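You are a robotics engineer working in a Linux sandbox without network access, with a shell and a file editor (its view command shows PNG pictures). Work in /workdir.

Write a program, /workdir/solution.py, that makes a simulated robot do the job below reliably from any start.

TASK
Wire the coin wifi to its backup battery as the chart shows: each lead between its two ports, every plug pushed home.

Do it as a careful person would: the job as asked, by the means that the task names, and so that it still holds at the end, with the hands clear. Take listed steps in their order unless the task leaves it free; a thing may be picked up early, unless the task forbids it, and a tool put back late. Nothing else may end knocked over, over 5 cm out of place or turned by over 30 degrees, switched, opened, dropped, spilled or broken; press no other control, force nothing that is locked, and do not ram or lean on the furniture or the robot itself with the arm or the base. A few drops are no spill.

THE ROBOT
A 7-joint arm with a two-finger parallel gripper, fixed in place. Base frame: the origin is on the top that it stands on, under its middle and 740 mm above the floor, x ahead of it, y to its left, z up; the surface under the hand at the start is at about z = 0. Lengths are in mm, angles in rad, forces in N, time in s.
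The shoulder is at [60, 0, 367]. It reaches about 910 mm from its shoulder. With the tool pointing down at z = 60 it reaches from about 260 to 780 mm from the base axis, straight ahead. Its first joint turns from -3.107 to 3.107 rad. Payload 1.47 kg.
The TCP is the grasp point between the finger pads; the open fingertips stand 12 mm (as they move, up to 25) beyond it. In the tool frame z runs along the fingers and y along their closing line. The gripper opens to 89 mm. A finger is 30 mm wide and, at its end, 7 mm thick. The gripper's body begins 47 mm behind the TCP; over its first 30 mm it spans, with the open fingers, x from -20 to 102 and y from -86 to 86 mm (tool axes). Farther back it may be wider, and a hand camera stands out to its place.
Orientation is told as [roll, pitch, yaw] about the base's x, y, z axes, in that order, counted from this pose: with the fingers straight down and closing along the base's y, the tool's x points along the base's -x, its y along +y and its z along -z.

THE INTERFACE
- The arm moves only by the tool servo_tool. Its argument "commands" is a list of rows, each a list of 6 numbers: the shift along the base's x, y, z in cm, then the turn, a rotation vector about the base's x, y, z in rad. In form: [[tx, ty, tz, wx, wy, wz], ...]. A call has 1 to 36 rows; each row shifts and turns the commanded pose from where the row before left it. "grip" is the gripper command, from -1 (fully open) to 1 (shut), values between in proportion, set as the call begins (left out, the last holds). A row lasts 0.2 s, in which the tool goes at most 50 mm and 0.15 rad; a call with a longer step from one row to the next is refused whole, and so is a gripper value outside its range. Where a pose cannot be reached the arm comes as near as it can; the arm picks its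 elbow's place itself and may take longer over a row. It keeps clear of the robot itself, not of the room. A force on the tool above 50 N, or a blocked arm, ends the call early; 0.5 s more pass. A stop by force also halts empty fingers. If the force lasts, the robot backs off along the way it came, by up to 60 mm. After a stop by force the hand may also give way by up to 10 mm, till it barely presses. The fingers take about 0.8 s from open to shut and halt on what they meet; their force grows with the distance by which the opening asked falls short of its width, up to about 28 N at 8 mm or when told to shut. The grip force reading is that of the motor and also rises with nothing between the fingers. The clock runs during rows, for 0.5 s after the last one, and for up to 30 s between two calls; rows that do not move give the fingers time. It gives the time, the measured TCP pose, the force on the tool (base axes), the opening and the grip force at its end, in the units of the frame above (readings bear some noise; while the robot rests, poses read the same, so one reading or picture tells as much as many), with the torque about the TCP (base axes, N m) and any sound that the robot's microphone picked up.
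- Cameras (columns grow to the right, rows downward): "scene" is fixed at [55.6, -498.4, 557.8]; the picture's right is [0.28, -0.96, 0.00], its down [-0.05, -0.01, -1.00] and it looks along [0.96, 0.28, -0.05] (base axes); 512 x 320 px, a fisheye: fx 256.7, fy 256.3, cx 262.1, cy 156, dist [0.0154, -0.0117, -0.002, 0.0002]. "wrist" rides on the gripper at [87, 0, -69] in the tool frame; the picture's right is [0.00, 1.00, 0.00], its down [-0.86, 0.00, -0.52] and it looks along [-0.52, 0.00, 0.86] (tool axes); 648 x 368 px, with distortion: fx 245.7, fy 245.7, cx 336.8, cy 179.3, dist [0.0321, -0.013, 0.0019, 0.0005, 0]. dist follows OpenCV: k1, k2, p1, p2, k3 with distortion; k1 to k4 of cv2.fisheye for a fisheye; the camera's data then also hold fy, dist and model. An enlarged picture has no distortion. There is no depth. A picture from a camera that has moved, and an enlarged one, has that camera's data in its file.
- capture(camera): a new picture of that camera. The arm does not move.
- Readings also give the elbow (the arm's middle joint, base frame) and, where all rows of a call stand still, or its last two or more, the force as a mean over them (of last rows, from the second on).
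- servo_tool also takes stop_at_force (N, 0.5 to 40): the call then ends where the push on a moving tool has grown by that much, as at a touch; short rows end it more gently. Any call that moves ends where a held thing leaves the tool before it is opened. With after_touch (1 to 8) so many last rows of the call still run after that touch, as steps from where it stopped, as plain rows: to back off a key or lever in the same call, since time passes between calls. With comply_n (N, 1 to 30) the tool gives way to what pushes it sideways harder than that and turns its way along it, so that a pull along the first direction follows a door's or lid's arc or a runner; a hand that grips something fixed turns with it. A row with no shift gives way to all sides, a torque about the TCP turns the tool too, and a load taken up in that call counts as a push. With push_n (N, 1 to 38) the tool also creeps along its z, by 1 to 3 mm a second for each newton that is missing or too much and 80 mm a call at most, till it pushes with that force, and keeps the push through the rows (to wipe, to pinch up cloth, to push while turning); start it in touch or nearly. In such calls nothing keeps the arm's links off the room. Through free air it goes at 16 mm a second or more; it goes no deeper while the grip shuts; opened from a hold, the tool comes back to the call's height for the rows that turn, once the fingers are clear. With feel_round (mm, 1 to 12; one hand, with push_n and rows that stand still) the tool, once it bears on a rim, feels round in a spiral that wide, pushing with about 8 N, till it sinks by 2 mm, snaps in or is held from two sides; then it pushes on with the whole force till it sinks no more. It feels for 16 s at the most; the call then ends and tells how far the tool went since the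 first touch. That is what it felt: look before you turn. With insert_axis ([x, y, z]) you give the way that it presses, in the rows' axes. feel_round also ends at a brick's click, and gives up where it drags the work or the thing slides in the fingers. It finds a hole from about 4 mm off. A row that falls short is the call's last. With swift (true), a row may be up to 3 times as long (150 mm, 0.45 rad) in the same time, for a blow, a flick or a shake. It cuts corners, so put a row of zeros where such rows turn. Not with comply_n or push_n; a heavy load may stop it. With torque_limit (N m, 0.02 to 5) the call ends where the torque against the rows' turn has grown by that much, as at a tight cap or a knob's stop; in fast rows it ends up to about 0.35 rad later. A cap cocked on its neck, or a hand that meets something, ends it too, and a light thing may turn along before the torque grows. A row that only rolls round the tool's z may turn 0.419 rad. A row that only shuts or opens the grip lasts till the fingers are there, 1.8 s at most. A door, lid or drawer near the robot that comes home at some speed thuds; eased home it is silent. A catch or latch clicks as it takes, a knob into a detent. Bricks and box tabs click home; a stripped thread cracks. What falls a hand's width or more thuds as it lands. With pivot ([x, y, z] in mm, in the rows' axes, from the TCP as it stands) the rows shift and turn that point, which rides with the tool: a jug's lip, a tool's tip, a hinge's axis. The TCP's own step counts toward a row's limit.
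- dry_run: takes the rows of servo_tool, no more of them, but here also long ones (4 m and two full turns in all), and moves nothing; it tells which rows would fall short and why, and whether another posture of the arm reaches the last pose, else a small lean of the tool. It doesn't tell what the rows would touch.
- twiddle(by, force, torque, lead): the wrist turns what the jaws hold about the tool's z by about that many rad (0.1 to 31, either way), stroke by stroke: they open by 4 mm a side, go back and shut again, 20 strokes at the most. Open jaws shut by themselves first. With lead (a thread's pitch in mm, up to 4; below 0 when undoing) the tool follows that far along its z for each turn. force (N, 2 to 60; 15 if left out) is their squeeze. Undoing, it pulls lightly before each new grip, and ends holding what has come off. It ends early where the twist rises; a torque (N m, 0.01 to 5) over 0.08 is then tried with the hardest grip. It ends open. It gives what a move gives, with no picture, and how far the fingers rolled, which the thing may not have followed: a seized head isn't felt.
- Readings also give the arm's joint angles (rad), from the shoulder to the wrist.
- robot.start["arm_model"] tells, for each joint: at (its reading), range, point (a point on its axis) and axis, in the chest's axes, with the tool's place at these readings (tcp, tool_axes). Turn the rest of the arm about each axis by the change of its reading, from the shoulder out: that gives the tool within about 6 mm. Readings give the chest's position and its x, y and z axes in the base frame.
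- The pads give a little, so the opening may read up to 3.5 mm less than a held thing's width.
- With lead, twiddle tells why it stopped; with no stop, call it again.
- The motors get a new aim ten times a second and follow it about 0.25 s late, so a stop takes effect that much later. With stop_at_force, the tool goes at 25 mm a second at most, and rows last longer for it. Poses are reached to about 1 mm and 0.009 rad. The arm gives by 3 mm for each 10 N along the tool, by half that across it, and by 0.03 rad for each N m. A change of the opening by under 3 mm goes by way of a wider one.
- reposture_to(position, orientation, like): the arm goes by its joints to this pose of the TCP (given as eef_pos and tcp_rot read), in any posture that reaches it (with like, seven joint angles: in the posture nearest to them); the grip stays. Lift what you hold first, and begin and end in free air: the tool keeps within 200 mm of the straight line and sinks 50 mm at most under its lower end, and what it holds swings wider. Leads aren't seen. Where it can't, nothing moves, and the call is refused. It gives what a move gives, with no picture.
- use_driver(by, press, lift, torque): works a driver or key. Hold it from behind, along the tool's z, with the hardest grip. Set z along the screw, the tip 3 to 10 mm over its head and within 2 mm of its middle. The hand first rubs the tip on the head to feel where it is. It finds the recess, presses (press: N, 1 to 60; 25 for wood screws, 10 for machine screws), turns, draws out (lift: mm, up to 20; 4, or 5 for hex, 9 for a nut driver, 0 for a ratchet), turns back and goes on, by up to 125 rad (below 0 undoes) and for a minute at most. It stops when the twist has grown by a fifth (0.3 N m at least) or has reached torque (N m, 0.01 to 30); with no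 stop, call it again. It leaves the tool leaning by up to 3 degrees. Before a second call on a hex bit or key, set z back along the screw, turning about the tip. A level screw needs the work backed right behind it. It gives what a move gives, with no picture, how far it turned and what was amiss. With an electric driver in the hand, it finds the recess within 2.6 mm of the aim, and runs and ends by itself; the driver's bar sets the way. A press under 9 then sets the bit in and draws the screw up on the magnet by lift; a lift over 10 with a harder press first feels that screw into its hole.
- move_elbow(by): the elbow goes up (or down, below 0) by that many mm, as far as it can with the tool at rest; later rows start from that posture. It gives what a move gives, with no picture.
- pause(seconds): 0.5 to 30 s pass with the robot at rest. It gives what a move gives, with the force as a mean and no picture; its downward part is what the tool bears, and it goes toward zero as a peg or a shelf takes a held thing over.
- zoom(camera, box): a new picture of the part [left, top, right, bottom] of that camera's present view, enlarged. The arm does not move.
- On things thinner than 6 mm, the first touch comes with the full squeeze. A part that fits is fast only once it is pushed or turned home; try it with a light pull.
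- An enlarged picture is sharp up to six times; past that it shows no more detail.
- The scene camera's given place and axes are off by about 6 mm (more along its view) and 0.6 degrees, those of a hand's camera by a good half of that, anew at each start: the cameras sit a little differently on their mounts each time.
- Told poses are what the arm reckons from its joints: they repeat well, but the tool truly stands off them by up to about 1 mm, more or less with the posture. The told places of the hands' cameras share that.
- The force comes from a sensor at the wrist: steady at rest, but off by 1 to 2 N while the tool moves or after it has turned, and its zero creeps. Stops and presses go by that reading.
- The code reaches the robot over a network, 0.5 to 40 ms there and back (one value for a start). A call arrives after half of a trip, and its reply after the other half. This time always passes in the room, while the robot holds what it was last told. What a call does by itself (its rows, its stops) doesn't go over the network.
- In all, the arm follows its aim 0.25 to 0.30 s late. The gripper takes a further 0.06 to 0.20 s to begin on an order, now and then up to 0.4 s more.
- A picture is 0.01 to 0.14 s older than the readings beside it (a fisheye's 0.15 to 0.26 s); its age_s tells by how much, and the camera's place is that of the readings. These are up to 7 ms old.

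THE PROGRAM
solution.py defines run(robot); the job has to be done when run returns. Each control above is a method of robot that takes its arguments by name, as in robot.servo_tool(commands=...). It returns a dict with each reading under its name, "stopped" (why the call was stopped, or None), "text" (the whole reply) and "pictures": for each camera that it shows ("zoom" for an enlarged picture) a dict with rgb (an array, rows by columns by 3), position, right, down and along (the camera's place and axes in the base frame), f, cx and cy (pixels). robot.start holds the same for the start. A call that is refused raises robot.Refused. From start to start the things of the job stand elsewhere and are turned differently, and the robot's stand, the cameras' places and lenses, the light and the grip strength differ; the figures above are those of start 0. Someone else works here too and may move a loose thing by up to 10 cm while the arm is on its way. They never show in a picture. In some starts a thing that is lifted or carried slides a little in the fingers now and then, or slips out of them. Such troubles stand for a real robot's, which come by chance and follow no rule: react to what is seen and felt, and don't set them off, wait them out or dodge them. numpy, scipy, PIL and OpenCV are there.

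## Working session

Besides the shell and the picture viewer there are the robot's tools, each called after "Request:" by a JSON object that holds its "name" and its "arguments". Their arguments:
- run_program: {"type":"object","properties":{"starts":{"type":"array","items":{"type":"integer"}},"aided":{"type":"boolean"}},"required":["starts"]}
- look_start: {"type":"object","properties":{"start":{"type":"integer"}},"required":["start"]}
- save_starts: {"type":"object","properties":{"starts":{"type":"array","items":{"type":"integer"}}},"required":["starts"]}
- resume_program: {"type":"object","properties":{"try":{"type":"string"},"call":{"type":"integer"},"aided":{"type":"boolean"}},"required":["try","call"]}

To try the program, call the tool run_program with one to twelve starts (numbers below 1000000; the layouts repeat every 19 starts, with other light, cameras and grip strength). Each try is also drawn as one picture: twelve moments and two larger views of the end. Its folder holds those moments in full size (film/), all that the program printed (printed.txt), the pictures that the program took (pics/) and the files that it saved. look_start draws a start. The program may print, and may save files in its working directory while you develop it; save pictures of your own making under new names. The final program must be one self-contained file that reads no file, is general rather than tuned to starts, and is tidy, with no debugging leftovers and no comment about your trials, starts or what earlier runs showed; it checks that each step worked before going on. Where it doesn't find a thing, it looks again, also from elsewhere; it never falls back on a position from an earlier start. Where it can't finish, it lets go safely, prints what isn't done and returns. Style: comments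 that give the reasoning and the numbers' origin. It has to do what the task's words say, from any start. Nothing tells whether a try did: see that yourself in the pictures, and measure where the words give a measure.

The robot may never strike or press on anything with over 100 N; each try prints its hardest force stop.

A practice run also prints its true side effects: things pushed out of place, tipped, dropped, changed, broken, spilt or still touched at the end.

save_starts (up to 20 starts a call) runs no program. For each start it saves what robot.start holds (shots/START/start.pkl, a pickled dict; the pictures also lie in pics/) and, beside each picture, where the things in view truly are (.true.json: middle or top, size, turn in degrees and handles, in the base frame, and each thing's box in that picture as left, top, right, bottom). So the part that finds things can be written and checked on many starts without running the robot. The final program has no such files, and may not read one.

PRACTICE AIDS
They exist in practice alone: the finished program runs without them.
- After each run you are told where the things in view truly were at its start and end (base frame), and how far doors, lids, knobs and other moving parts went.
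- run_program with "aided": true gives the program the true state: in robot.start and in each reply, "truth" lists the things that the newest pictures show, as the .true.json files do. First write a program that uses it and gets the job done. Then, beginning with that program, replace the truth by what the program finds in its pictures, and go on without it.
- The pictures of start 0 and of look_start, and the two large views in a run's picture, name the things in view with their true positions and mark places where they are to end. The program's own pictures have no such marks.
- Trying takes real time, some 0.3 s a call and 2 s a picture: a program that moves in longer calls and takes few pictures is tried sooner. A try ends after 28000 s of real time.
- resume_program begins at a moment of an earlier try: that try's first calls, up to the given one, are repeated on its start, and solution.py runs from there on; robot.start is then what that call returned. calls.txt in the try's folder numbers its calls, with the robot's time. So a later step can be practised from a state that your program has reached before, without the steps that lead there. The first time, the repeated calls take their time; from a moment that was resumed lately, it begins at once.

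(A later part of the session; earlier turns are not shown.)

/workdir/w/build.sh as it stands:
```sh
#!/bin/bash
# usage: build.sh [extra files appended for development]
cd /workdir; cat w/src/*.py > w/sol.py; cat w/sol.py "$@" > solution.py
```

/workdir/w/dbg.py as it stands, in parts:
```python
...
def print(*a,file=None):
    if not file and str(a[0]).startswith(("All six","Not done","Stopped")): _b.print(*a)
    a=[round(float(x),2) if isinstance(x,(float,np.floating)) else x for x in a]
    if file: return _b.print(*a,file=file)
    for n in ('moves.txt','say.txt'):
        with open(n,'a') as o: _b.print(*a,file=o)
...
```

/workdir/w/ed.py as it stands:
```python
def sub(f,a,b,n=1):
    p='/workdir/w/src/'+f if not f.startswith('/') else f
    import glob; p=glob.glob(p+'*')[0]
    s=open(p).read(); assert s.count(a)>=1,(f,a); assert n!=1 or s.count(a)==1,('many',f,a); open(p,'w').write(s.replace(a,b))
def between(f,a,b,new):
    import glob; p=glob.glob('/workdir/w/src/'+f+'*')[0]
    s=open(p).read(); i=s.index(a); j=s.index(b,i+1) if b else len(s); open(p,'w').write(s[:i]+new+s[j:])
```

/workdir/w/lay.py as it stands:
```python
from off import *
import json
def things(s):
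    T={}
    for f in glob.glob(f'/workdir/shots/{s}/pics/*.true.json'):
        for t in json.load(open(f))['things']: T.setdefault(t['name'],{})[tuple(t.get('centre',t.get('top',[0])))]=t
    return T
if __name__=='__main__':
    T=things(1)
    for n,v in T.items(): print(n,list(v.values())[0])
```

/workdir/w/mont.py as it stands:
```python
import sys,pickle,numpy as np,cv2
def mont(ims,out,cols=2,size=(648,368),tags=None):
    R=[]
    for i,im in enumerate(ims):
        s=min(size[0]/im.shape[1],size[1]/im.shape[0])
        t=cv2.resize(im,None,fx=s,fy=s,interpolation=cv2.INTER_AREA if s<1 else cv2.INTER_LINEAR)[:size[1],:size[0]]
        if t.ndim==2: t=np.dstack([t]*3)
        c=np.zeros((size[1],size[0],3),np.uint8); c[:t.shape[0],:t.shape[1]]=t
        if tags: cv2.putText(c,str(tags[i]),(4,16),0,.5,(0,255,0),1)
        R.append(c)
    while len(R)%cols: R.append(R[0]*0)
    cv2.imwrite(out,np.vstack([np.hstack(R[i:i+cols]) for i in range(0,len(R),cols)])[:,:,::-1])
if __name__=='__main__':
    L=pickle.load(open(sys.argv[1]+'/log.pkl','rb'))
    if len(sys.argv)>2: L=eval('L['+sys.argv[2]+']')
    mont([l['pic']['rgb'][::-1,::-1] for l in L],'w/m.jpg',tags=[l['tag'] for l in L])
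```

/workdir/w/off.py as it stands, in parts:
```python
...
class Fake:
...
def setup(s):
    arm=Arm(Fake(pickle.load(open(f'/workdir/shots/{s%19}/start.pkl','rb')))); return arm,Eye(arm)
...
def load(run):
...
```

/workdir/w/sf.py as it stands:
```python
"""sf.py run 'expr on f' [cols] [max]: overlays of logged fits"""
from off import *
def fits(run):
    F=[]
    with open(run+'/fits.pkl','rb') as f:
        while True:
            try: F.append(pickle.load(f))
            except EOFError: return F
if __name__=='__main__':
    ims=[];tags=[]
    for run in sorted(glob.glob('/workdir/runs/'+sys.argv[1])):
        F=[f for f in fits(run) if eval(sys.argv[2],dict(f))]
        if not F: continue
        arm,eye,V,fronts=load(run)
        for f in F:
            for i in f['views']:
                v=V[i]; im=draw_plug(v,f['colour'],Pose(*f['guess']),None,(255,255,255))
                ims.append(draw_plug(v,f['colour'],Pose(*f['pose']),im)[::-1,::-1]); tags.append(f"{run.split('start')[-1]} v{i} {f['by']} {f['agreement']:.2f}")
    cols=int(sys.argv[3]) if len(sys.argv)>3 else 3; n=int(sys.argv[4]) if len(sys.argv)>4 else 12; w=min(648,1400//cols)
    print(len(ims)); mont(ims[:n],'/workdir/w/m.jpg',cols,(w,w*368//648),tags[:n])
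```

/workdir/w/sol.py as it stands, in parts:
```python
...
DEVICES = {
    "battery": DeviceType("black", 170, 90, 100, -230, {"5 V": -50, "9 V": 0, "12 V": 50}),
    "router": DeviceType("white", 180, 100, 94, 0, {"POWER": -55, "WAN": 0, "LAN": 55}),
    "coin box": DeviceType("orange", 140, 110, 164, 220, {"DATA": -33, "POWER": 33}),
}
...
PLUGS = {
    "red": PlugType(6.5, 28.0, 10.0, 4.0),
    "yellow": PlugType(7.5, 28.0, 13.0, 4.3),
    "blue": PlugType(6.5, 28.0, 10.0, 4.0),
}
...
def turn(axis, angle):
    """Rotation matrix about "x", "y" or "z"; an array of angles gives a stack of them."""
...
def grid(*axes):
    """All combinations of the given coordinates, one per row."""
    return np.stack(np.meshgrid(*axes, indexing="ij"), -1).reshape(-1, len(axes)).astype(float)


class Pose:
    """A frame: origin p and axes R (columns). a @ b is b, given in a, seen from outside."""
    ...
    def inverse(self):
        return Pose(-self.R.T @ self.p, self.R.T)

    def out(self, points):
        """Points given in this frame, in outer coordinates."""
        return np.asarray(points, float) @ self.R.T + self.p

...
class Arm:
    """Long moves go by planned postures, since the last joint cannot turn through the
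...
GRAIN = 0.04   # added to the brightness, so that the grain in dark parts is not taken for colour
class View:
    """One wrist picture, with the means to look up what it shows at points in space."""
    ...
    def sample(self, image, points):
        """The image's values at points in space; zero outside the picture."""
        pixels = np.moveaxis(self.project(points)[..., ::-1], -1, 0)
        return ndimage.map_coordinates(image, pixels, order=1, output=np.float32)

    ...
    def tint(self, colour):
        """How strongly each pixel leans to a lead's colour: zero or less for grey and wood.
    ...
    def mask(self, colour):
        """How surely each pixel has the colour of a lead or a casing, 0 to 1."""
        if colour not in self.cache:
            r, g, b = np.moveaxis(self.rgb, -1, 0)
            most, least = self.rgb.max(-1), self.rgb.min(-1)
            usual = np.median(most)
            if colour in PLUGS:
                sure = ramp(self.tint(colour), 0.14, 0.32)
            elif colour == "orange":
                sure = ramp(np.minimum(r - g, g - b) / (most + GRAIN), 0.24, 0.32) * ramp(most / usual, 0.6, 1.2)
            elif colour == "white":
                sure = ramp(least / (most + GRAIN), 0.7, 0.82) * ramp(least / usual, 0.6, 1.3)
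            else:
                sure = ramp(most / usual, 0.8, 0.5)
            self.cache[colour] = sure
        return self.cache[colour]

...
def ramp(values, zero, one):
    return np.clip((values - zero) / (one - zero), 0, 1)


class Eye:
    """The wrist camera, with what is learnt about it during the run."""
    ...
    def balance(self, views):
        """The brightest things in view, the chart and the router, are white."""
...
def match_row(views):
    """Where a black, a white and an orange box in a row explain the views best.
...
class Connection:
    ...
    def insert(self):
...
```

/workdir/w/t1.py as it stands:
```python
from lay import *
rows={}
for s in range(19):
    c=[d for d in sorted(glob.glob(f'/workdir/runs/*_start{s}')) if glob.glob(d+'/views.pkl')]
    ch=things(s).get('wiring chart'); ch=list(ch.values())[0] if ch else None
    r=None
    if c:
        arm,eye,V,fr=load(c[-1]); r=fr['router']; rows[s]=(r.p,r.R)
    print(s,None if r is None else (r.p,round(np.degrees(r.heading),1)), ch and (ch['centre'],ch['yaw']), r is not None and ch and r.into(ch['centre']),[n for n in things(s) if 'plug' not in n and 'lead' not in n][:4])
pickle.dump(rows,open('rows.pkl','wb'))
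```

```bash
cd /workdir/w; cat > shots.py <<'E'
from off import *
S=eval(sys.argv[1]); ims=[pickle.load(open(f'/workdir/shots/{s}/start.pkl','rb'))['pictures']['wrist']['rgb'][::-1,::-1] for s in S]
mont(ims,'m.jpg',5,(280,159),[f'{s} L{s%19}' for s in S])
E
python3 shots.py 'range(3000,3020)'
```

```text
(no output)
```

View /workdir/w/m.jpg

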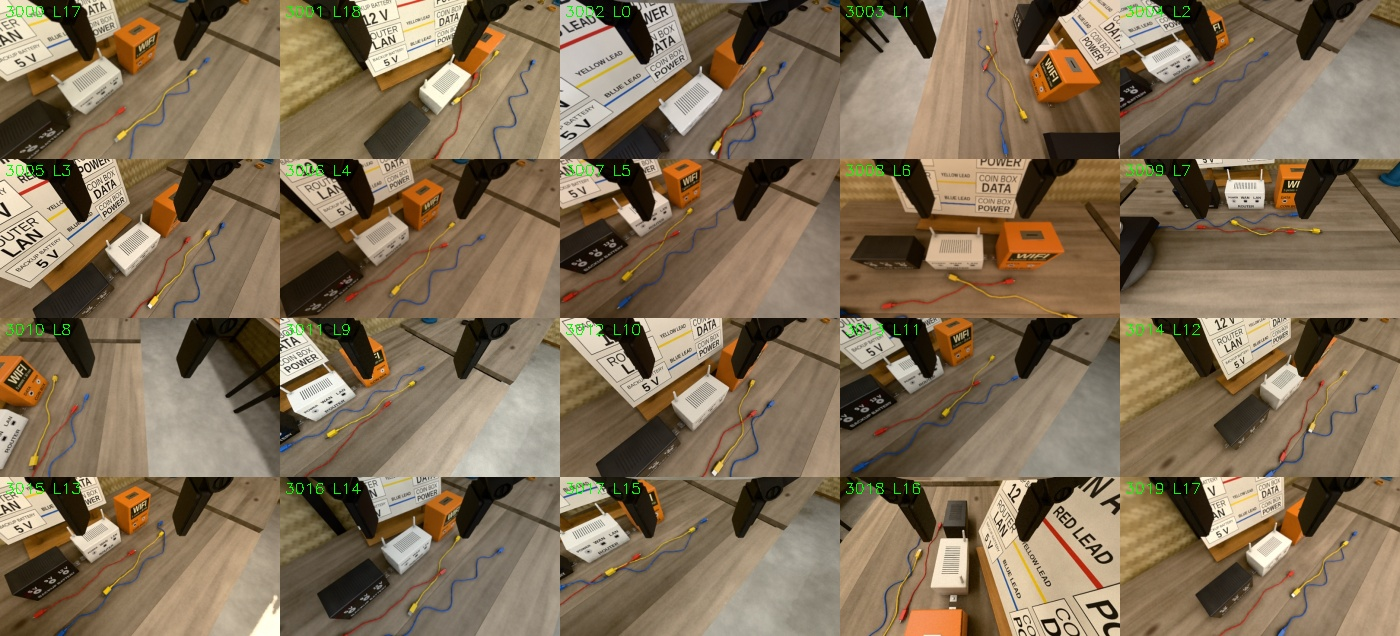

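Request:
{"name": "save_starts", "arguments": {"starts": [3020,3021,3022,3023,3024,3025,3026,3027,3028,3029,3030,3031,3032,3033,3034,3035,3036,3037,3038,3039]}}

```text
shots/3020: start.pkl, pics/000_scene.true.json, pics/000_wrist.true.json
shots/3021: start.pkl, pics/000_scene.true.json, pics/000_wrist.true.json
shots/3022: start.pkl, pics/000_scene.true.json, pics/000_wrist.true.json
shots/3023: start.pkl, pics/000_scene.true.json, pics/000_wrist.true.json
shots/3024: start.pkl, pics/000_scene.true.json, pics/000_wrist.true.json
shots/3025: start.pkl, pics/000_scene.true.json, pics/000_wrist.true.json
shots/3026: start.pkl, pics/000_scene.true.json, pics/000_wrist.true.json
shots/3027: start.pkl, pics/000_scene.true.json, pics/000_wrist.true.json
shots/3028: start.pkl, pics/000_scene.true.json, pics/000_wrist.true.json
shots/3029: start.pkl, pics/000_scene.true.json, pics/000_wrist.true.json
shots/3030: start.pkl, pics/000_scene.true.json, pics/000_wrist.true.json
shots/3031: start.pkl, pics/000_scene.true.json, pics/000_wrist.true.json
shots/3032: start.pkl, pics/000_scene.true.json, pics/000_wrist.true.json
shots/3033: start.pkl, pics/000_scene.true.json, pics/000_wrist.true.json
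shots/3034: start.pkl, pics/000_scene.true.json, pics/000_wrist.true.json
shots/3035: start.pkl, pics/000_scene.true.json, pics/000_wrist.true.json
shots/3036: start.pkl, pics/000_scene.true.json, pics/000_wrist.true.json
shots/3037: start.pkl, pics/000_scene.true.json, pics/000_wrist.true.json
shots/3038: start.pkl, pics/000_scene.true.json, pics/000_wrist.true.json
shots/3039: start.pkl, pics/000_scene.true.json, pics/000_wrist.true.json
```

Request:
{"name": "save_starts", "arguments": {"starts": [3040,3041,3042,3043,3044,3045,3046,3047,3048,3049,3050,3051,3052,3053,3054,3055,3056,3057,3058,3059]}}

```text
shots/3040: start.pkl, pics/000_scene.true.json, pics/000_wrist.true.json
shots/3041: start.pkl, pics/000_scene.true.json, pics/000_wrist.true.json
shots/3042: start.pkl, pics/000_scene.true.json, pics/000_wrist.true.json
shots/3043: start.pkl, pics/000_scene.true.json, pics/000_wrist.true.json
shots/3044: start.pkl, pics/000_scene.true.json, pics/000_wrist.true.json
shots/3045: start.pkl, pics/000_scene.true.json, pics/000_wrist.true.json
shots/3046: start.pkl, pics/000_scene.true.json, pics/000_wrist.true.json
shots/3047: start.pkl, pics/000_scene.true.json, pics/000_wrist.true.json
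shots/3048: start.pkl, pics/000_scene.true.json, pics/000_wrist.true.json
shots/3049: start.pkl, pics/000_scene.true.json, pics/000_wrist.true.json
shots/3050: start.pkl, pics/000_scene.true.json, pics/000_wrist.true.json
shots/3051: start.pkl, pics/000_scene.true.json, pics/000_wrist.true.json
shots/3052: start.pkl, pics/000_scene.true.json, pics/000_wrist.true.json
shots/3053: start.pkl, pics/000_scene.true.json, pics/000_wrist.true.json
shots/3054: start.pkl, pics/000_scene.true.json, pics/000_wrist.true.json
shots/3055: start.pkl, pics/000_scene.true.json, pics/000_wrist.true.json
shots/3056: start.pkl, pics/000_scene.true.json, pics/000_wrist.true.json
shots/3057: start.pkl, pics/000_scene.true.json, pics/000_wrist.true.json
shots/3058: start.pkl, pics/000_scene.true.json, pics/000_wrist.true.json
shots/3059: start.pkl, pics/000_scene.true.json, pics/000_wrist.true.json
```

Request:
{"name": "save_starts", "arguments": {"starts": [3060,3061,3062,3063,3064,3065,3066,3067,3068,3069,3070,3071,3072,3073,3074,3075,3076,3077,3078,3079]}}

```text
shots/3060: start.pkl, pics/000_scene.true.json, pics/000_wrist.true.json
shots/3061: start.pkl, pics/000_scene.true.json, pics/000_wrist.true.json
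shots/3062: start.pkl, pics/000_scene.true.json, pics/000_wrist.true.json
shots/3063: start.pkl, pics/000_scene.true.json, pics/000_wrist.true.json
shots/3064: start.pkl, pics/000_scene.true.json, pics/000_wrist.true.json
shots/3065: start.pkl, pics/000_scene.true.json, pics/000_wrist.true.json
shots/3066: start.pkl, pics/000_scene.true.json, pics/000_wrist.true.json
shots/3067: start.pkl, pics/000_scene.true.json, pics/000_wrist.true.json
shots/3068: start.pkl, pics/000_scene.true.json, pics/000_wrist.true.json
shots/3069: start.pkl, pics/000_scene.true.json, pics/000_wrist.true.json
shots/3070: start.pkl, pics/000_scene.true.json, pics/000_wrist.true.json
shots/3071: start.pkl, pics/000_scene.true.json, pics/000_wrist.true.json
shots/3072: start.pkl, pics/000_scene.true.json, pics/000_wrist.true.json
shots/3073: start.pkl, pics/000_scene.true.json, pics/000_wrist.true.json
shots/3074: start.pkl, pics/000_scene.true.json, pics/000_wrist.true.json
shots/3075: start.pkl, pics/000_scene.true.json, pics/000_wrist.true.json
shots/3076: start.pkl, pics/000_scene.true.json, pics/000_wrist.true.json
shots/3077: start.pkl, pics/000_scene.true.json, pics/000_wrist.true.json
shots/3078: start.pkl, pics/000_scene.true.json, pics/000_wrist.true.json
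shots/3079: start.pkl, pics/000_scene.true.json, pics/000_wrist.true.json
```

Request:
{"name": "save_starts", "arguments": {"starts": [3080,3081,3082,3083,3084,3085,3086,3087,3088,3089,3090,3091,3092,3093,3094,3095,3096,3097,3098,3099]}}

```text
shots/3080: start.pkl, pics/000_scene.true.json, pics/000_wrist.true.json
shots/3081: start.pkl, pics/000_scene.true.json, pics/000_wrist.true.json
shots/3082: start.pkl, pics/000_scene.true.json, pics/000_wrist.true.json
shots/3083: start.pkl, pics/000_scene.true.json, pics/000_wrist.true.json
shots/3084: start.pkl, pics/000_scene.true.json, pics/000_wrist.true.json
shots/3085: start.pkl, pics/000_scene.true.json, pics/000_wrist.true.json
shots/3086: start.pkl, pics/000_scene.true.json, pics/000_wrist.true.json
shots/3087: start.pkl, pics/000_scene.true.json, pics/000_wrist.true.json
shots/3088: start.pkl, pics/000_scene.true.json, pics/000_wrist.true.json
shots/3089: start.pkl, pics/000_scene.true.json, pics/000_wrist.true.json
shots/3090: start.pkl, pics/000_scene.true.json, pics/000_wrist.true.json
shots/3091: start.pkl, pics/000_scene.true.json, pics/000_wrist.true.json
shots/3092: start.pkl, pics/000_scene.true.json, pics/000_wrist.true.json
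shots/3093: start.pkl, pics/000_scene.true.json, pics/000_wrist.true.json
shots/3094: start.pkl, pics/000_scene.true.json, pics/000_wrist.true.json
shots/3095: start.pkl, pics/000_scene.true.json, pics/000_wrist.true.json
shots/3096: start.pkl, pics/000_scene.true.json, pics/000_wrist.true.json
shots/3097: start.pkl, pics/000_scene.true.json, pics/000_wrist.true.json
shots/3098: start.pkl, pics/000_scene.true.json, pics/000_wrist.true.json
shots/3099: start.pkl, pics/000_scene.true.json, pics/000_wrist.true.json
```

Request:
{"name": "save_starts", "arguments": {"starts": [3100,3101,3102,3103,3104,3105,3106,3107,3108,3109,3110,3111,3112,3113,3114,3115,3116,3117,3118,3119]}}

```text
shots/3100: start.pkl, pics/000_scene.true.json, pics/000_wrist.true.json
shots/3101: start.pkl, pics/000_scene.true.json, pics/000_wrist.true.json
shots/3102: start.pkl, pics/000_scene.true.json, pics/000_wrist.true.json
shots/3103: start.pkl, pics/000_scene.true.json, pics/000_wrist.true.json
shots/3104: start.pkl, pics/000_scene.true.json, pics/000_wrist.true.json
shots/3105: start.pkl, pics/000_scene.true.json, pics/000_wrist.true.json
shots/3106: start.pkl, pics/000_scene.true.json, pics/000_wrist.true.json
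shots/3107: start.pkl, pics/000_scene.true.json, pics/000_wrist.true.json
shots/3108: start.pkl, pics/000_scene.true.json, pics/000_wrist.true.json
shots/3109: start.pkl, pics/000_scene.true.json, pics/000_wrist.true.json
shots/3110: start.pkl, pics/000_scene.true.json, pics/000_wrist.true.json
shots/3111: start.pkl, pics/000_scene.true.json, pics/000_wrist.true.json
shots/3112: start.pkl, pics/000_scene.true.json, pics/000_wrist.true.json
shots/3113: start.pkl, pics/000_scene.true.json, pics/000_wrist.true.json
shots/3114: start.pkl, pics/000_scene.true.json, pics/000_wrist.true.json
shots/3115: start.pkl, pics/000_scene.true.json, pics/000_wrist.true.json
shots/3116: start.pkl, pics/000_scene.true.json, pics/000_wrist.true.json
shots/3117: start.pkl, pics/000_scene.true.json, pics/000_wrist.true.json
shots/3118: start.pkl, pics/000_scene.true.json, pics/000_wrist.true.json
shots/3119: start.pkl, pics/000_scene.true.json, pics/000_wrist.true.json
```

Request:
{"name": "save_starts", "arguments": {"starts": [3120,3121,3122,3123,3124,3125,3126,3127,3128,3129,3130,3131,3132,3133,3134,3135,3136,3137,3138,3139]}}

```text
shots/3120: start.pkl, pics/000_scene.true.json, pics/000_wrist.true.json
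shots/3121: start.pkl, pics/000_scene.true.json, pics/000_wrist.true.json
shots/3122: start.pkl, pics/000_scene.true.json, pics/000_wrist.true.json
shots/3123: start.pkl, pics/000_scene.true.json, pics/000_wrist.true.json
shots/3124: start.pkl, pics/000_scene.true.json, pics/000_wrist.true.json
shots/3125: start.pkl, pics/000_scene.true.json, pics/000_wrist.true.json
shots/3126: start.pkl, pics/000_scene.true.json, pics/000_wrist.true.json
shots/3127: start.pkl, pics/000_scene.true.json, pics/000_wrist.true.json
shots/3128: start.pkl, pics/000_scene.true.json, pics/000_wrist.true.json
shots/3129: start.pkl, pics/000_scene.true.json, pics/000_wrist.true.json
shots/3130: start.pkl, pics/000_scene.true.json, pics/000_wrist.true.json
shots/3131: start.pkl, pics/000_scene.true.json, pics/000_wrist.true.json
shots/3132: start.pkl, pics/000_scene.true.json, pics/000_wrist.true.json
shots/3133: start.pkl, pics/000_scene.true.json, pics/000_wrist.true.json
shots/3134: start.pkl, pics/000_scene.true.json, pics/000_wrist.true.json
shots/3135: start.pkl, pics/000_scene.true.json, pics/000_wrist.true.json
shots/3136: start.pkl, pics/000_scene.true.json, pics/000_wrist.true.json
shots/3137: start.pkl, pics/000_scene.true.json, pics/000_wrist.true.json
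shots/3138: start.pkl, pics/000_scene.true.json, pics/000_wrist.true.json
shots/3139: start.pkl, pics/000_scene.true.json, pics/000_wrist.true.json
```

Request:
{"name": "save_starts", "arguments": {"starts": [3140,3141,3142,3143,3144,3145,3146,3147,3148,3149,3150,3151,3152,3153,3154,3155,3156,3157,3158,3159]}}

```text
shots/3140: start.pkl, pics/000_scene.true.json, pics/000_wrist.true.json
shots/3141: start.pkl, pics/000_scene.true.json, pics/000_wrist.true.json
shots/3142: start.pkl, pics/000_scene.true.json, pics/000_wrist.true.json
shots/3143: start.pkl, pics/000_scene.true.json, pics/000_wrist.true.json
shots/3144: start.pkl, pics/000_scene.true.json, pics/000_wrist.true.json
shots/3145: start.pkl, pics/000_scene.true.json, pics/000_wrist.true.json
shots/3146: start.pkl, pics/000_scene.true.json, pics/000_wrist.true.json
shots/3147: start.pkl, pics/000_scene.true.json, pics/000_wrist.true.json
shots/3148: start.pkl, pics/000_scene.true.json, pics/000_wrist.true.json
shots/3149: start.pkl, pics/000_scene.true.json, pics/000_wrist.true.json
shots/3150: start.pkl, pics/000_scene.true.json, pics/000_wrist.true.json
shots/3151: start.pkl, pics/000_scene.true.json, pics/000_wrist.true.json
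shots/3152: start.pkl, pics/000_scene.true.json, pics/000_wrist.true.json
shots/3153: start.pkl, pics/000_scene.true.json, pics/000_wrist.true.json
shots/3154: start.pkl, pics/000_scene.true.json, pics/000_wrist.true.json
shots/3155: start.pkl, pics/000_scene.true.json, pics/000_wrist.true.json
shots/3156: start.pkl, pics/000_scene.true.json, pics/000_wrist.true.json
shots/3157: start.pkl, pics/000_scene.true.json, pics/000_wrist.true.json
shots/3158: start.pkl, pics/000_scene.true.json, pics/000_wrist.true.json
shots/3159: start.pkl, pics/000_scene.true.json, pics/000_wrist.true.json
```

```bash
cd /workdir/w; python3 t1.py > /dev/null; cat > light.py <<'E'
from off import *
import json
rows=pickle.load(open('rows.pkl','rb'))
def shot(s):
    arm=Arm(Fake(pickle.load(open(f'/workdir/shots/{s}/start.pkl','rb')))); eye=Eye(arm); eye.balance([eye.first]); return eye.first,Pose(*rows[s%19])
if __name__=='__main__':
  R=[]
  for s in range(3000,3160):
    v,row=shot(s); r={'s':s}
    for n,k in DEVICES.items():
        P=(row@Pose((0,-k.row_offset,0))).out(grid(np.linspace(5,k.depth-5,8),np.linspace(5-k.width/2,k.width/2-5,14),[15,k.height-5]))
        seen=v.sample(v.unhidden,P)>0.99
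        r[k.colour]=v.sample(v.mask(k.colour),P)[seen].mean() if seen.mean()>0.4 else np.nan
    T=json.load(open(f'/workdir/shots/{s}/pics/000_wrist.true.json'))['things']
    P=row.out(grid(np.arange(-280,-30,3),np.arange(-400,250,3),[0])); seen=v.sample(v.unhidden,P)>0.99
    for c in PLUGS:
        m=[]
        for t in T:
            if t['name']==c+' plug':
                Q=Pose(t['centre'],turn('z',np.radians(t['yaw']+90))).out(grid(np.arange(-9,10,3),[-2,0,2],[0]))
                if v.sample(v.unhidden,Q).min()>0.99: m.append(v.sample(v.tint(c),Q).mean())
        r[c]=min(m,default=np.nan); r['wood_'+c]=np.percentile(v.sample(v.tint(c),P)[seen],92) if seen.sum()>500 else np.nan
    g=v.raw.astype(np.float32).mean(-1); r['bright']=np.median(g); r['noise']=np.median(abs(cv2.Laplacian(g,-1)))/np.median(g); r['sat']=(v.raw.max(-1)>252).mean(); r['cast']=v.eye.gains[2]/v.eye.gains[0]
    r['sharp']=np.percentile(abs(cv2.Sobel(g,-1,1,0)),99.8)/np.percentile(g,99)
    R.append(r)
  for k in R[0]:
    if k=='s': continue
    L=sorted((r[k],r['s']) for r in R if np.isfinite(r[k])); f=lambda L:' '.join(f'{s}:{x:.2f}' for x,s in L)
    print(k,len(L),f(L[:6]),'| med %.2f |'%L[len(L)//2][0],f(L[-3:]))
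E
python3 light.py
```

```text
black 120 3117:0.51 3098:0.63 3094:0.69 3073:0.82 3155:0.82 3054:0.83 | med 0.95 | 3053:1.00 3122:1.00 3091:1.00
white 142 3055:0.76 3117:0.80 3094:0.81 3021:0.81 3035:0.82 3049:0.82 | med 0.93 | 3066:0.99 3150:0.99 3046:0.99
orange 121 3117:0.11 3094:0.11 3155:0.13 3098:0.14 3079:0.18 3154:0.41 | med 0.70 | 3032:0.87 3009:0.87 3053:0.87
red 152 3055:-0.04 3020:-0.01 3049:0.12 3088:0.18 3003:0.19 3073:0.20 | med 0.53 | 3047:0.62 3110:0.63 3145:0.65
wood_red 159 3101:-0.10 3156:-0.09 3068:-0.08 3074:-0.08 3106:-0.08 3084:-0.08 | med -0.04 | 3098:0.04 3094:0.07 3117:0.07
yellow 159 3049:0.07 3088:0.09 3055:0.10 3014:0.24 3095:0.26 3154:0.27 | med 0.54 | 3027:0.74 3149:0.76 3134:0.94
wood_yellow 159 3102:-0.02 3154:-0.02 3083:-0.02 3093:-0.01 3049:-0.01 3095:-0.01 | med 0.02 | 3087:0.08 3101:0.08 3068:0.09
blue 147 3028:-0.55 3084:-0.54 3103:-0.49 3055:-0.31 3049:-0.22 3142:-0.19 | med 0.64 | 3047:0.80 3092:0.82 3013:0.83
wood_blue 159 3068:-0.26 3157:-0.24 3088:-0.23 3122:-0.23 3059:-0.23 3101:-0.23 | med -0.17 | 3117:0.01 3123:0.03 3094:0.04
bright 160 3047:74.67 3059:75.67 3055:77.67 3020:78.67 3122:81.33 3068:82.00 | med 109.67 | 3151:146.00 3075:153.00 3134:153.00
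noise 160 3113:0.01 3064:0.01 3003:0.02 3102:0.02 3074:0.02 3075:0.02 | med 0.03 | 3105:0.06 3061:0.06 3047:0.07
sat 160 3002:0.00 3004:0.00 3006:0.00 3007:0.00 3008:0.00 3010:0.00 | med 0.00 | 3027:0.10 3048:0.12 3134:0.13
cast 160 3094:0.96 3102:0.98 3110:0.98 3061:0.99 3117:0.99 3065:1.00 | med 1.12 | 3006:1.28 3030:1.35 3008:1.43
sharp 160 3088:1.15 3076:1.36 3118:1.40 3137:1.41 3159:1.42 3114:1.42 | med 2.21 | 3098:3.32 3146:3.40 3021:3.50
```

```bash
cd /workdir/w; sed -i 's/5,(280,159)/4,(350,199)/' shots.py; python3 shots.py '[3117,3094,3155,3098,3055,3020,3049,3088,3073,3028,3134,3048,3123,3047,3030,3068]'
```

```text
(no output)
```

View /workdir/w/m.jpg

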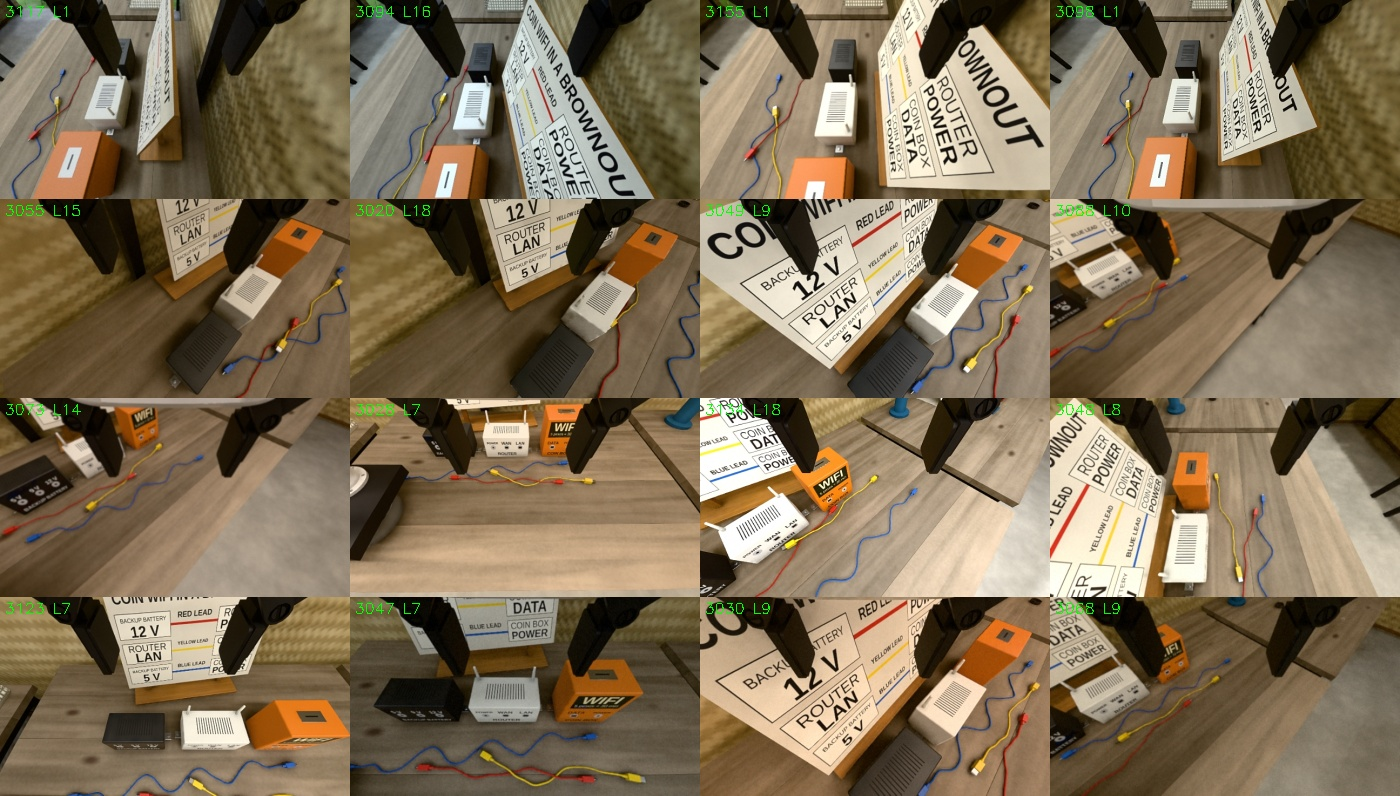

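```bash
cd /workdir/w; cat > rowtest.py <<'E'
from off import *
import os
rows=pickle.load(open('rows.pkl','rb')); out=[]
for d in sorted(glob.glob('/workdir/runs/01[0-9]*')):
    s=int(d.split('start')[-1]); c=d+'/first.pkl'
    if not os.path.exists(c):
        with open(d+'/views.pkl','rb') as f: pickle.dump([pickle.load(f) for _ in range(3)],open(c,'wb'))
    arm,eye=setup(s); V=[View(eye,e['pic'],Pose(*e['tool']),e['gap']) for e in pickle.load(open(c,'rb'))]
    eye.balance(V); sc,f=match_row(V); e=Pose(*rows[s%19]).inverse()@f['router']
    out.append(f"{s%19}:{sc:.2f}/{np.linalg.norm(e.p):.0f}/{abs(np.degrees(e.heading)):.0f}")
print(' '.join(out))
from light import shot
out=[]
for s in range(3000,3160,2):
    v,row=shot(s); sc,f=match_row([v]); e=row.inverse()@f['router']; out.append((round(float(sc),2),np.linalg.norm(e.p)<120 and abs(e.heading)<0.4))
print('single views wrong:',sorted(o[0] for o in out if not o[1])[::-1][:12],'right:',sorted(o[0] for o in out if o[1])[:12])
E
python3 - <<'E'
import sys; sys.path.insert(0,'/workdir/w')
from ed import *
sub('d_','''                sure = ramp(np.minimum(r - g, g - b) / (most + GRAIN), 0.24, 0.32) * ramp(most / usual, 0.6, 1.2)''','''                # Wood stays below 0.2; the coin box stays above 0.35 even where it mirrors a lamp.
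                sure = ramp(np.minimum(r - g, 2 * (g - b)) / (most + GRAIN), 0.24, 0.32) * ramp(most / usual, 0.6, 1.2)''')
sub('d_','ramp(most / usual, 0.8, 0.5)','ramp(most / usual, 0.85, 0.55)')
E
./build.sh w/dbg.py; python3 rowtest.py; python3 sf.py '01[234]*' '(by=="take" and agreement<0.9)' 4 8; cp m.jpg m2.jpg; grep -B2 "not where\|disagree" /workdir/runs/014*/moves.txt | grep -o "start.*VIEW.*\|top.*\|both.*"
```

```text
0:0.78/14/0 13:0.79/15/0 2:0.83/3/0 4:0.84/3/0 7:0.69/0/3 9:0.36/24/0 1:0.76/0/3 10:0.79/9/0 11:0.55/22/0 15:0.83/9/0 3:0.77/4/0 5:0.82/8/0 6:0.78/10/0 8:0.82/1/0 12:0.84/4/0 14:0.50/8/3 16:0.75/11/0 17:0.71/4/3 18:0.77/12/3 0:0.81/3/0 1:0.70/10/0 6:0.79/10/0 7:0.82/0/0 8:0.70/9/0 10:0.81/7/0 15:0.79/9/0 1:0.75/0/0 2:0.80/9/0 3:0.80/8/0 4:0.84/3/0 5:0.80/2/0 6:0.81/1/3 8:0.81/1/0 9:0.84/3/0 13:0.81/4/0 15:0.76/15/0 16:0.78/1/0 18:0.30/17/0 1:0.70/0/3 6:0.85/10/0 7:0.85/0/0 8:0.75/1/0 9:0.76/3/0 15:0.81/3/0
single views wrong: [0.27, 0.27, 0.21, 0.17, 0.17, 0.14, 0.11, 0.11, 0.08] right: [0.13, 0.19, 0.2, 0.21, 0.24, 0.28, 0.3, 0.32, 0.32, 0.33, 0.36, 0.37]
start2001/moves.txt-VIEW 78 zoom_on<take
both 0.68 [ 192.25 -118.47    9.43] [ 1.12  3.78 58.51]
start2003/moves.txt-VIEW 78 zoom_on<look_at_plug
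top 0.0 [-7.71 -4.53 -2.5 ]
start2003/moves.txt-VIEW 83 zoom_on<look_at_plug
top 0.0 [-8.25 -4.57 -2.56]
start2003/moves.txt-VIEW 87 zoom_on<look_at_plug
top 0.0 [-7.69 -4.23 -2.51]
start2003/moves.txt-VIEW 131 zoom_on<look_at_plug
top 0.0 [-7.53 -5.01 -2.82]Traceback (most recent call last):
  File "/workdir/w/sf.py", line 12, in <module>
    F=[f for f in fits(run) if eval(sys.argv[2],dict(f))]
                  ~~~~^^^^^
  File "/workdir/w/sf.py", line 5, in fits
    with open(run+'/fits.pkl','rb') as f:
         ~~~~^^^^^^^^^^^^^^^^^^^^^^
FileNotFoundError: [Errno 2] No such file or directory: '/workdir/runs/014_start1996/fits.pkl'
```

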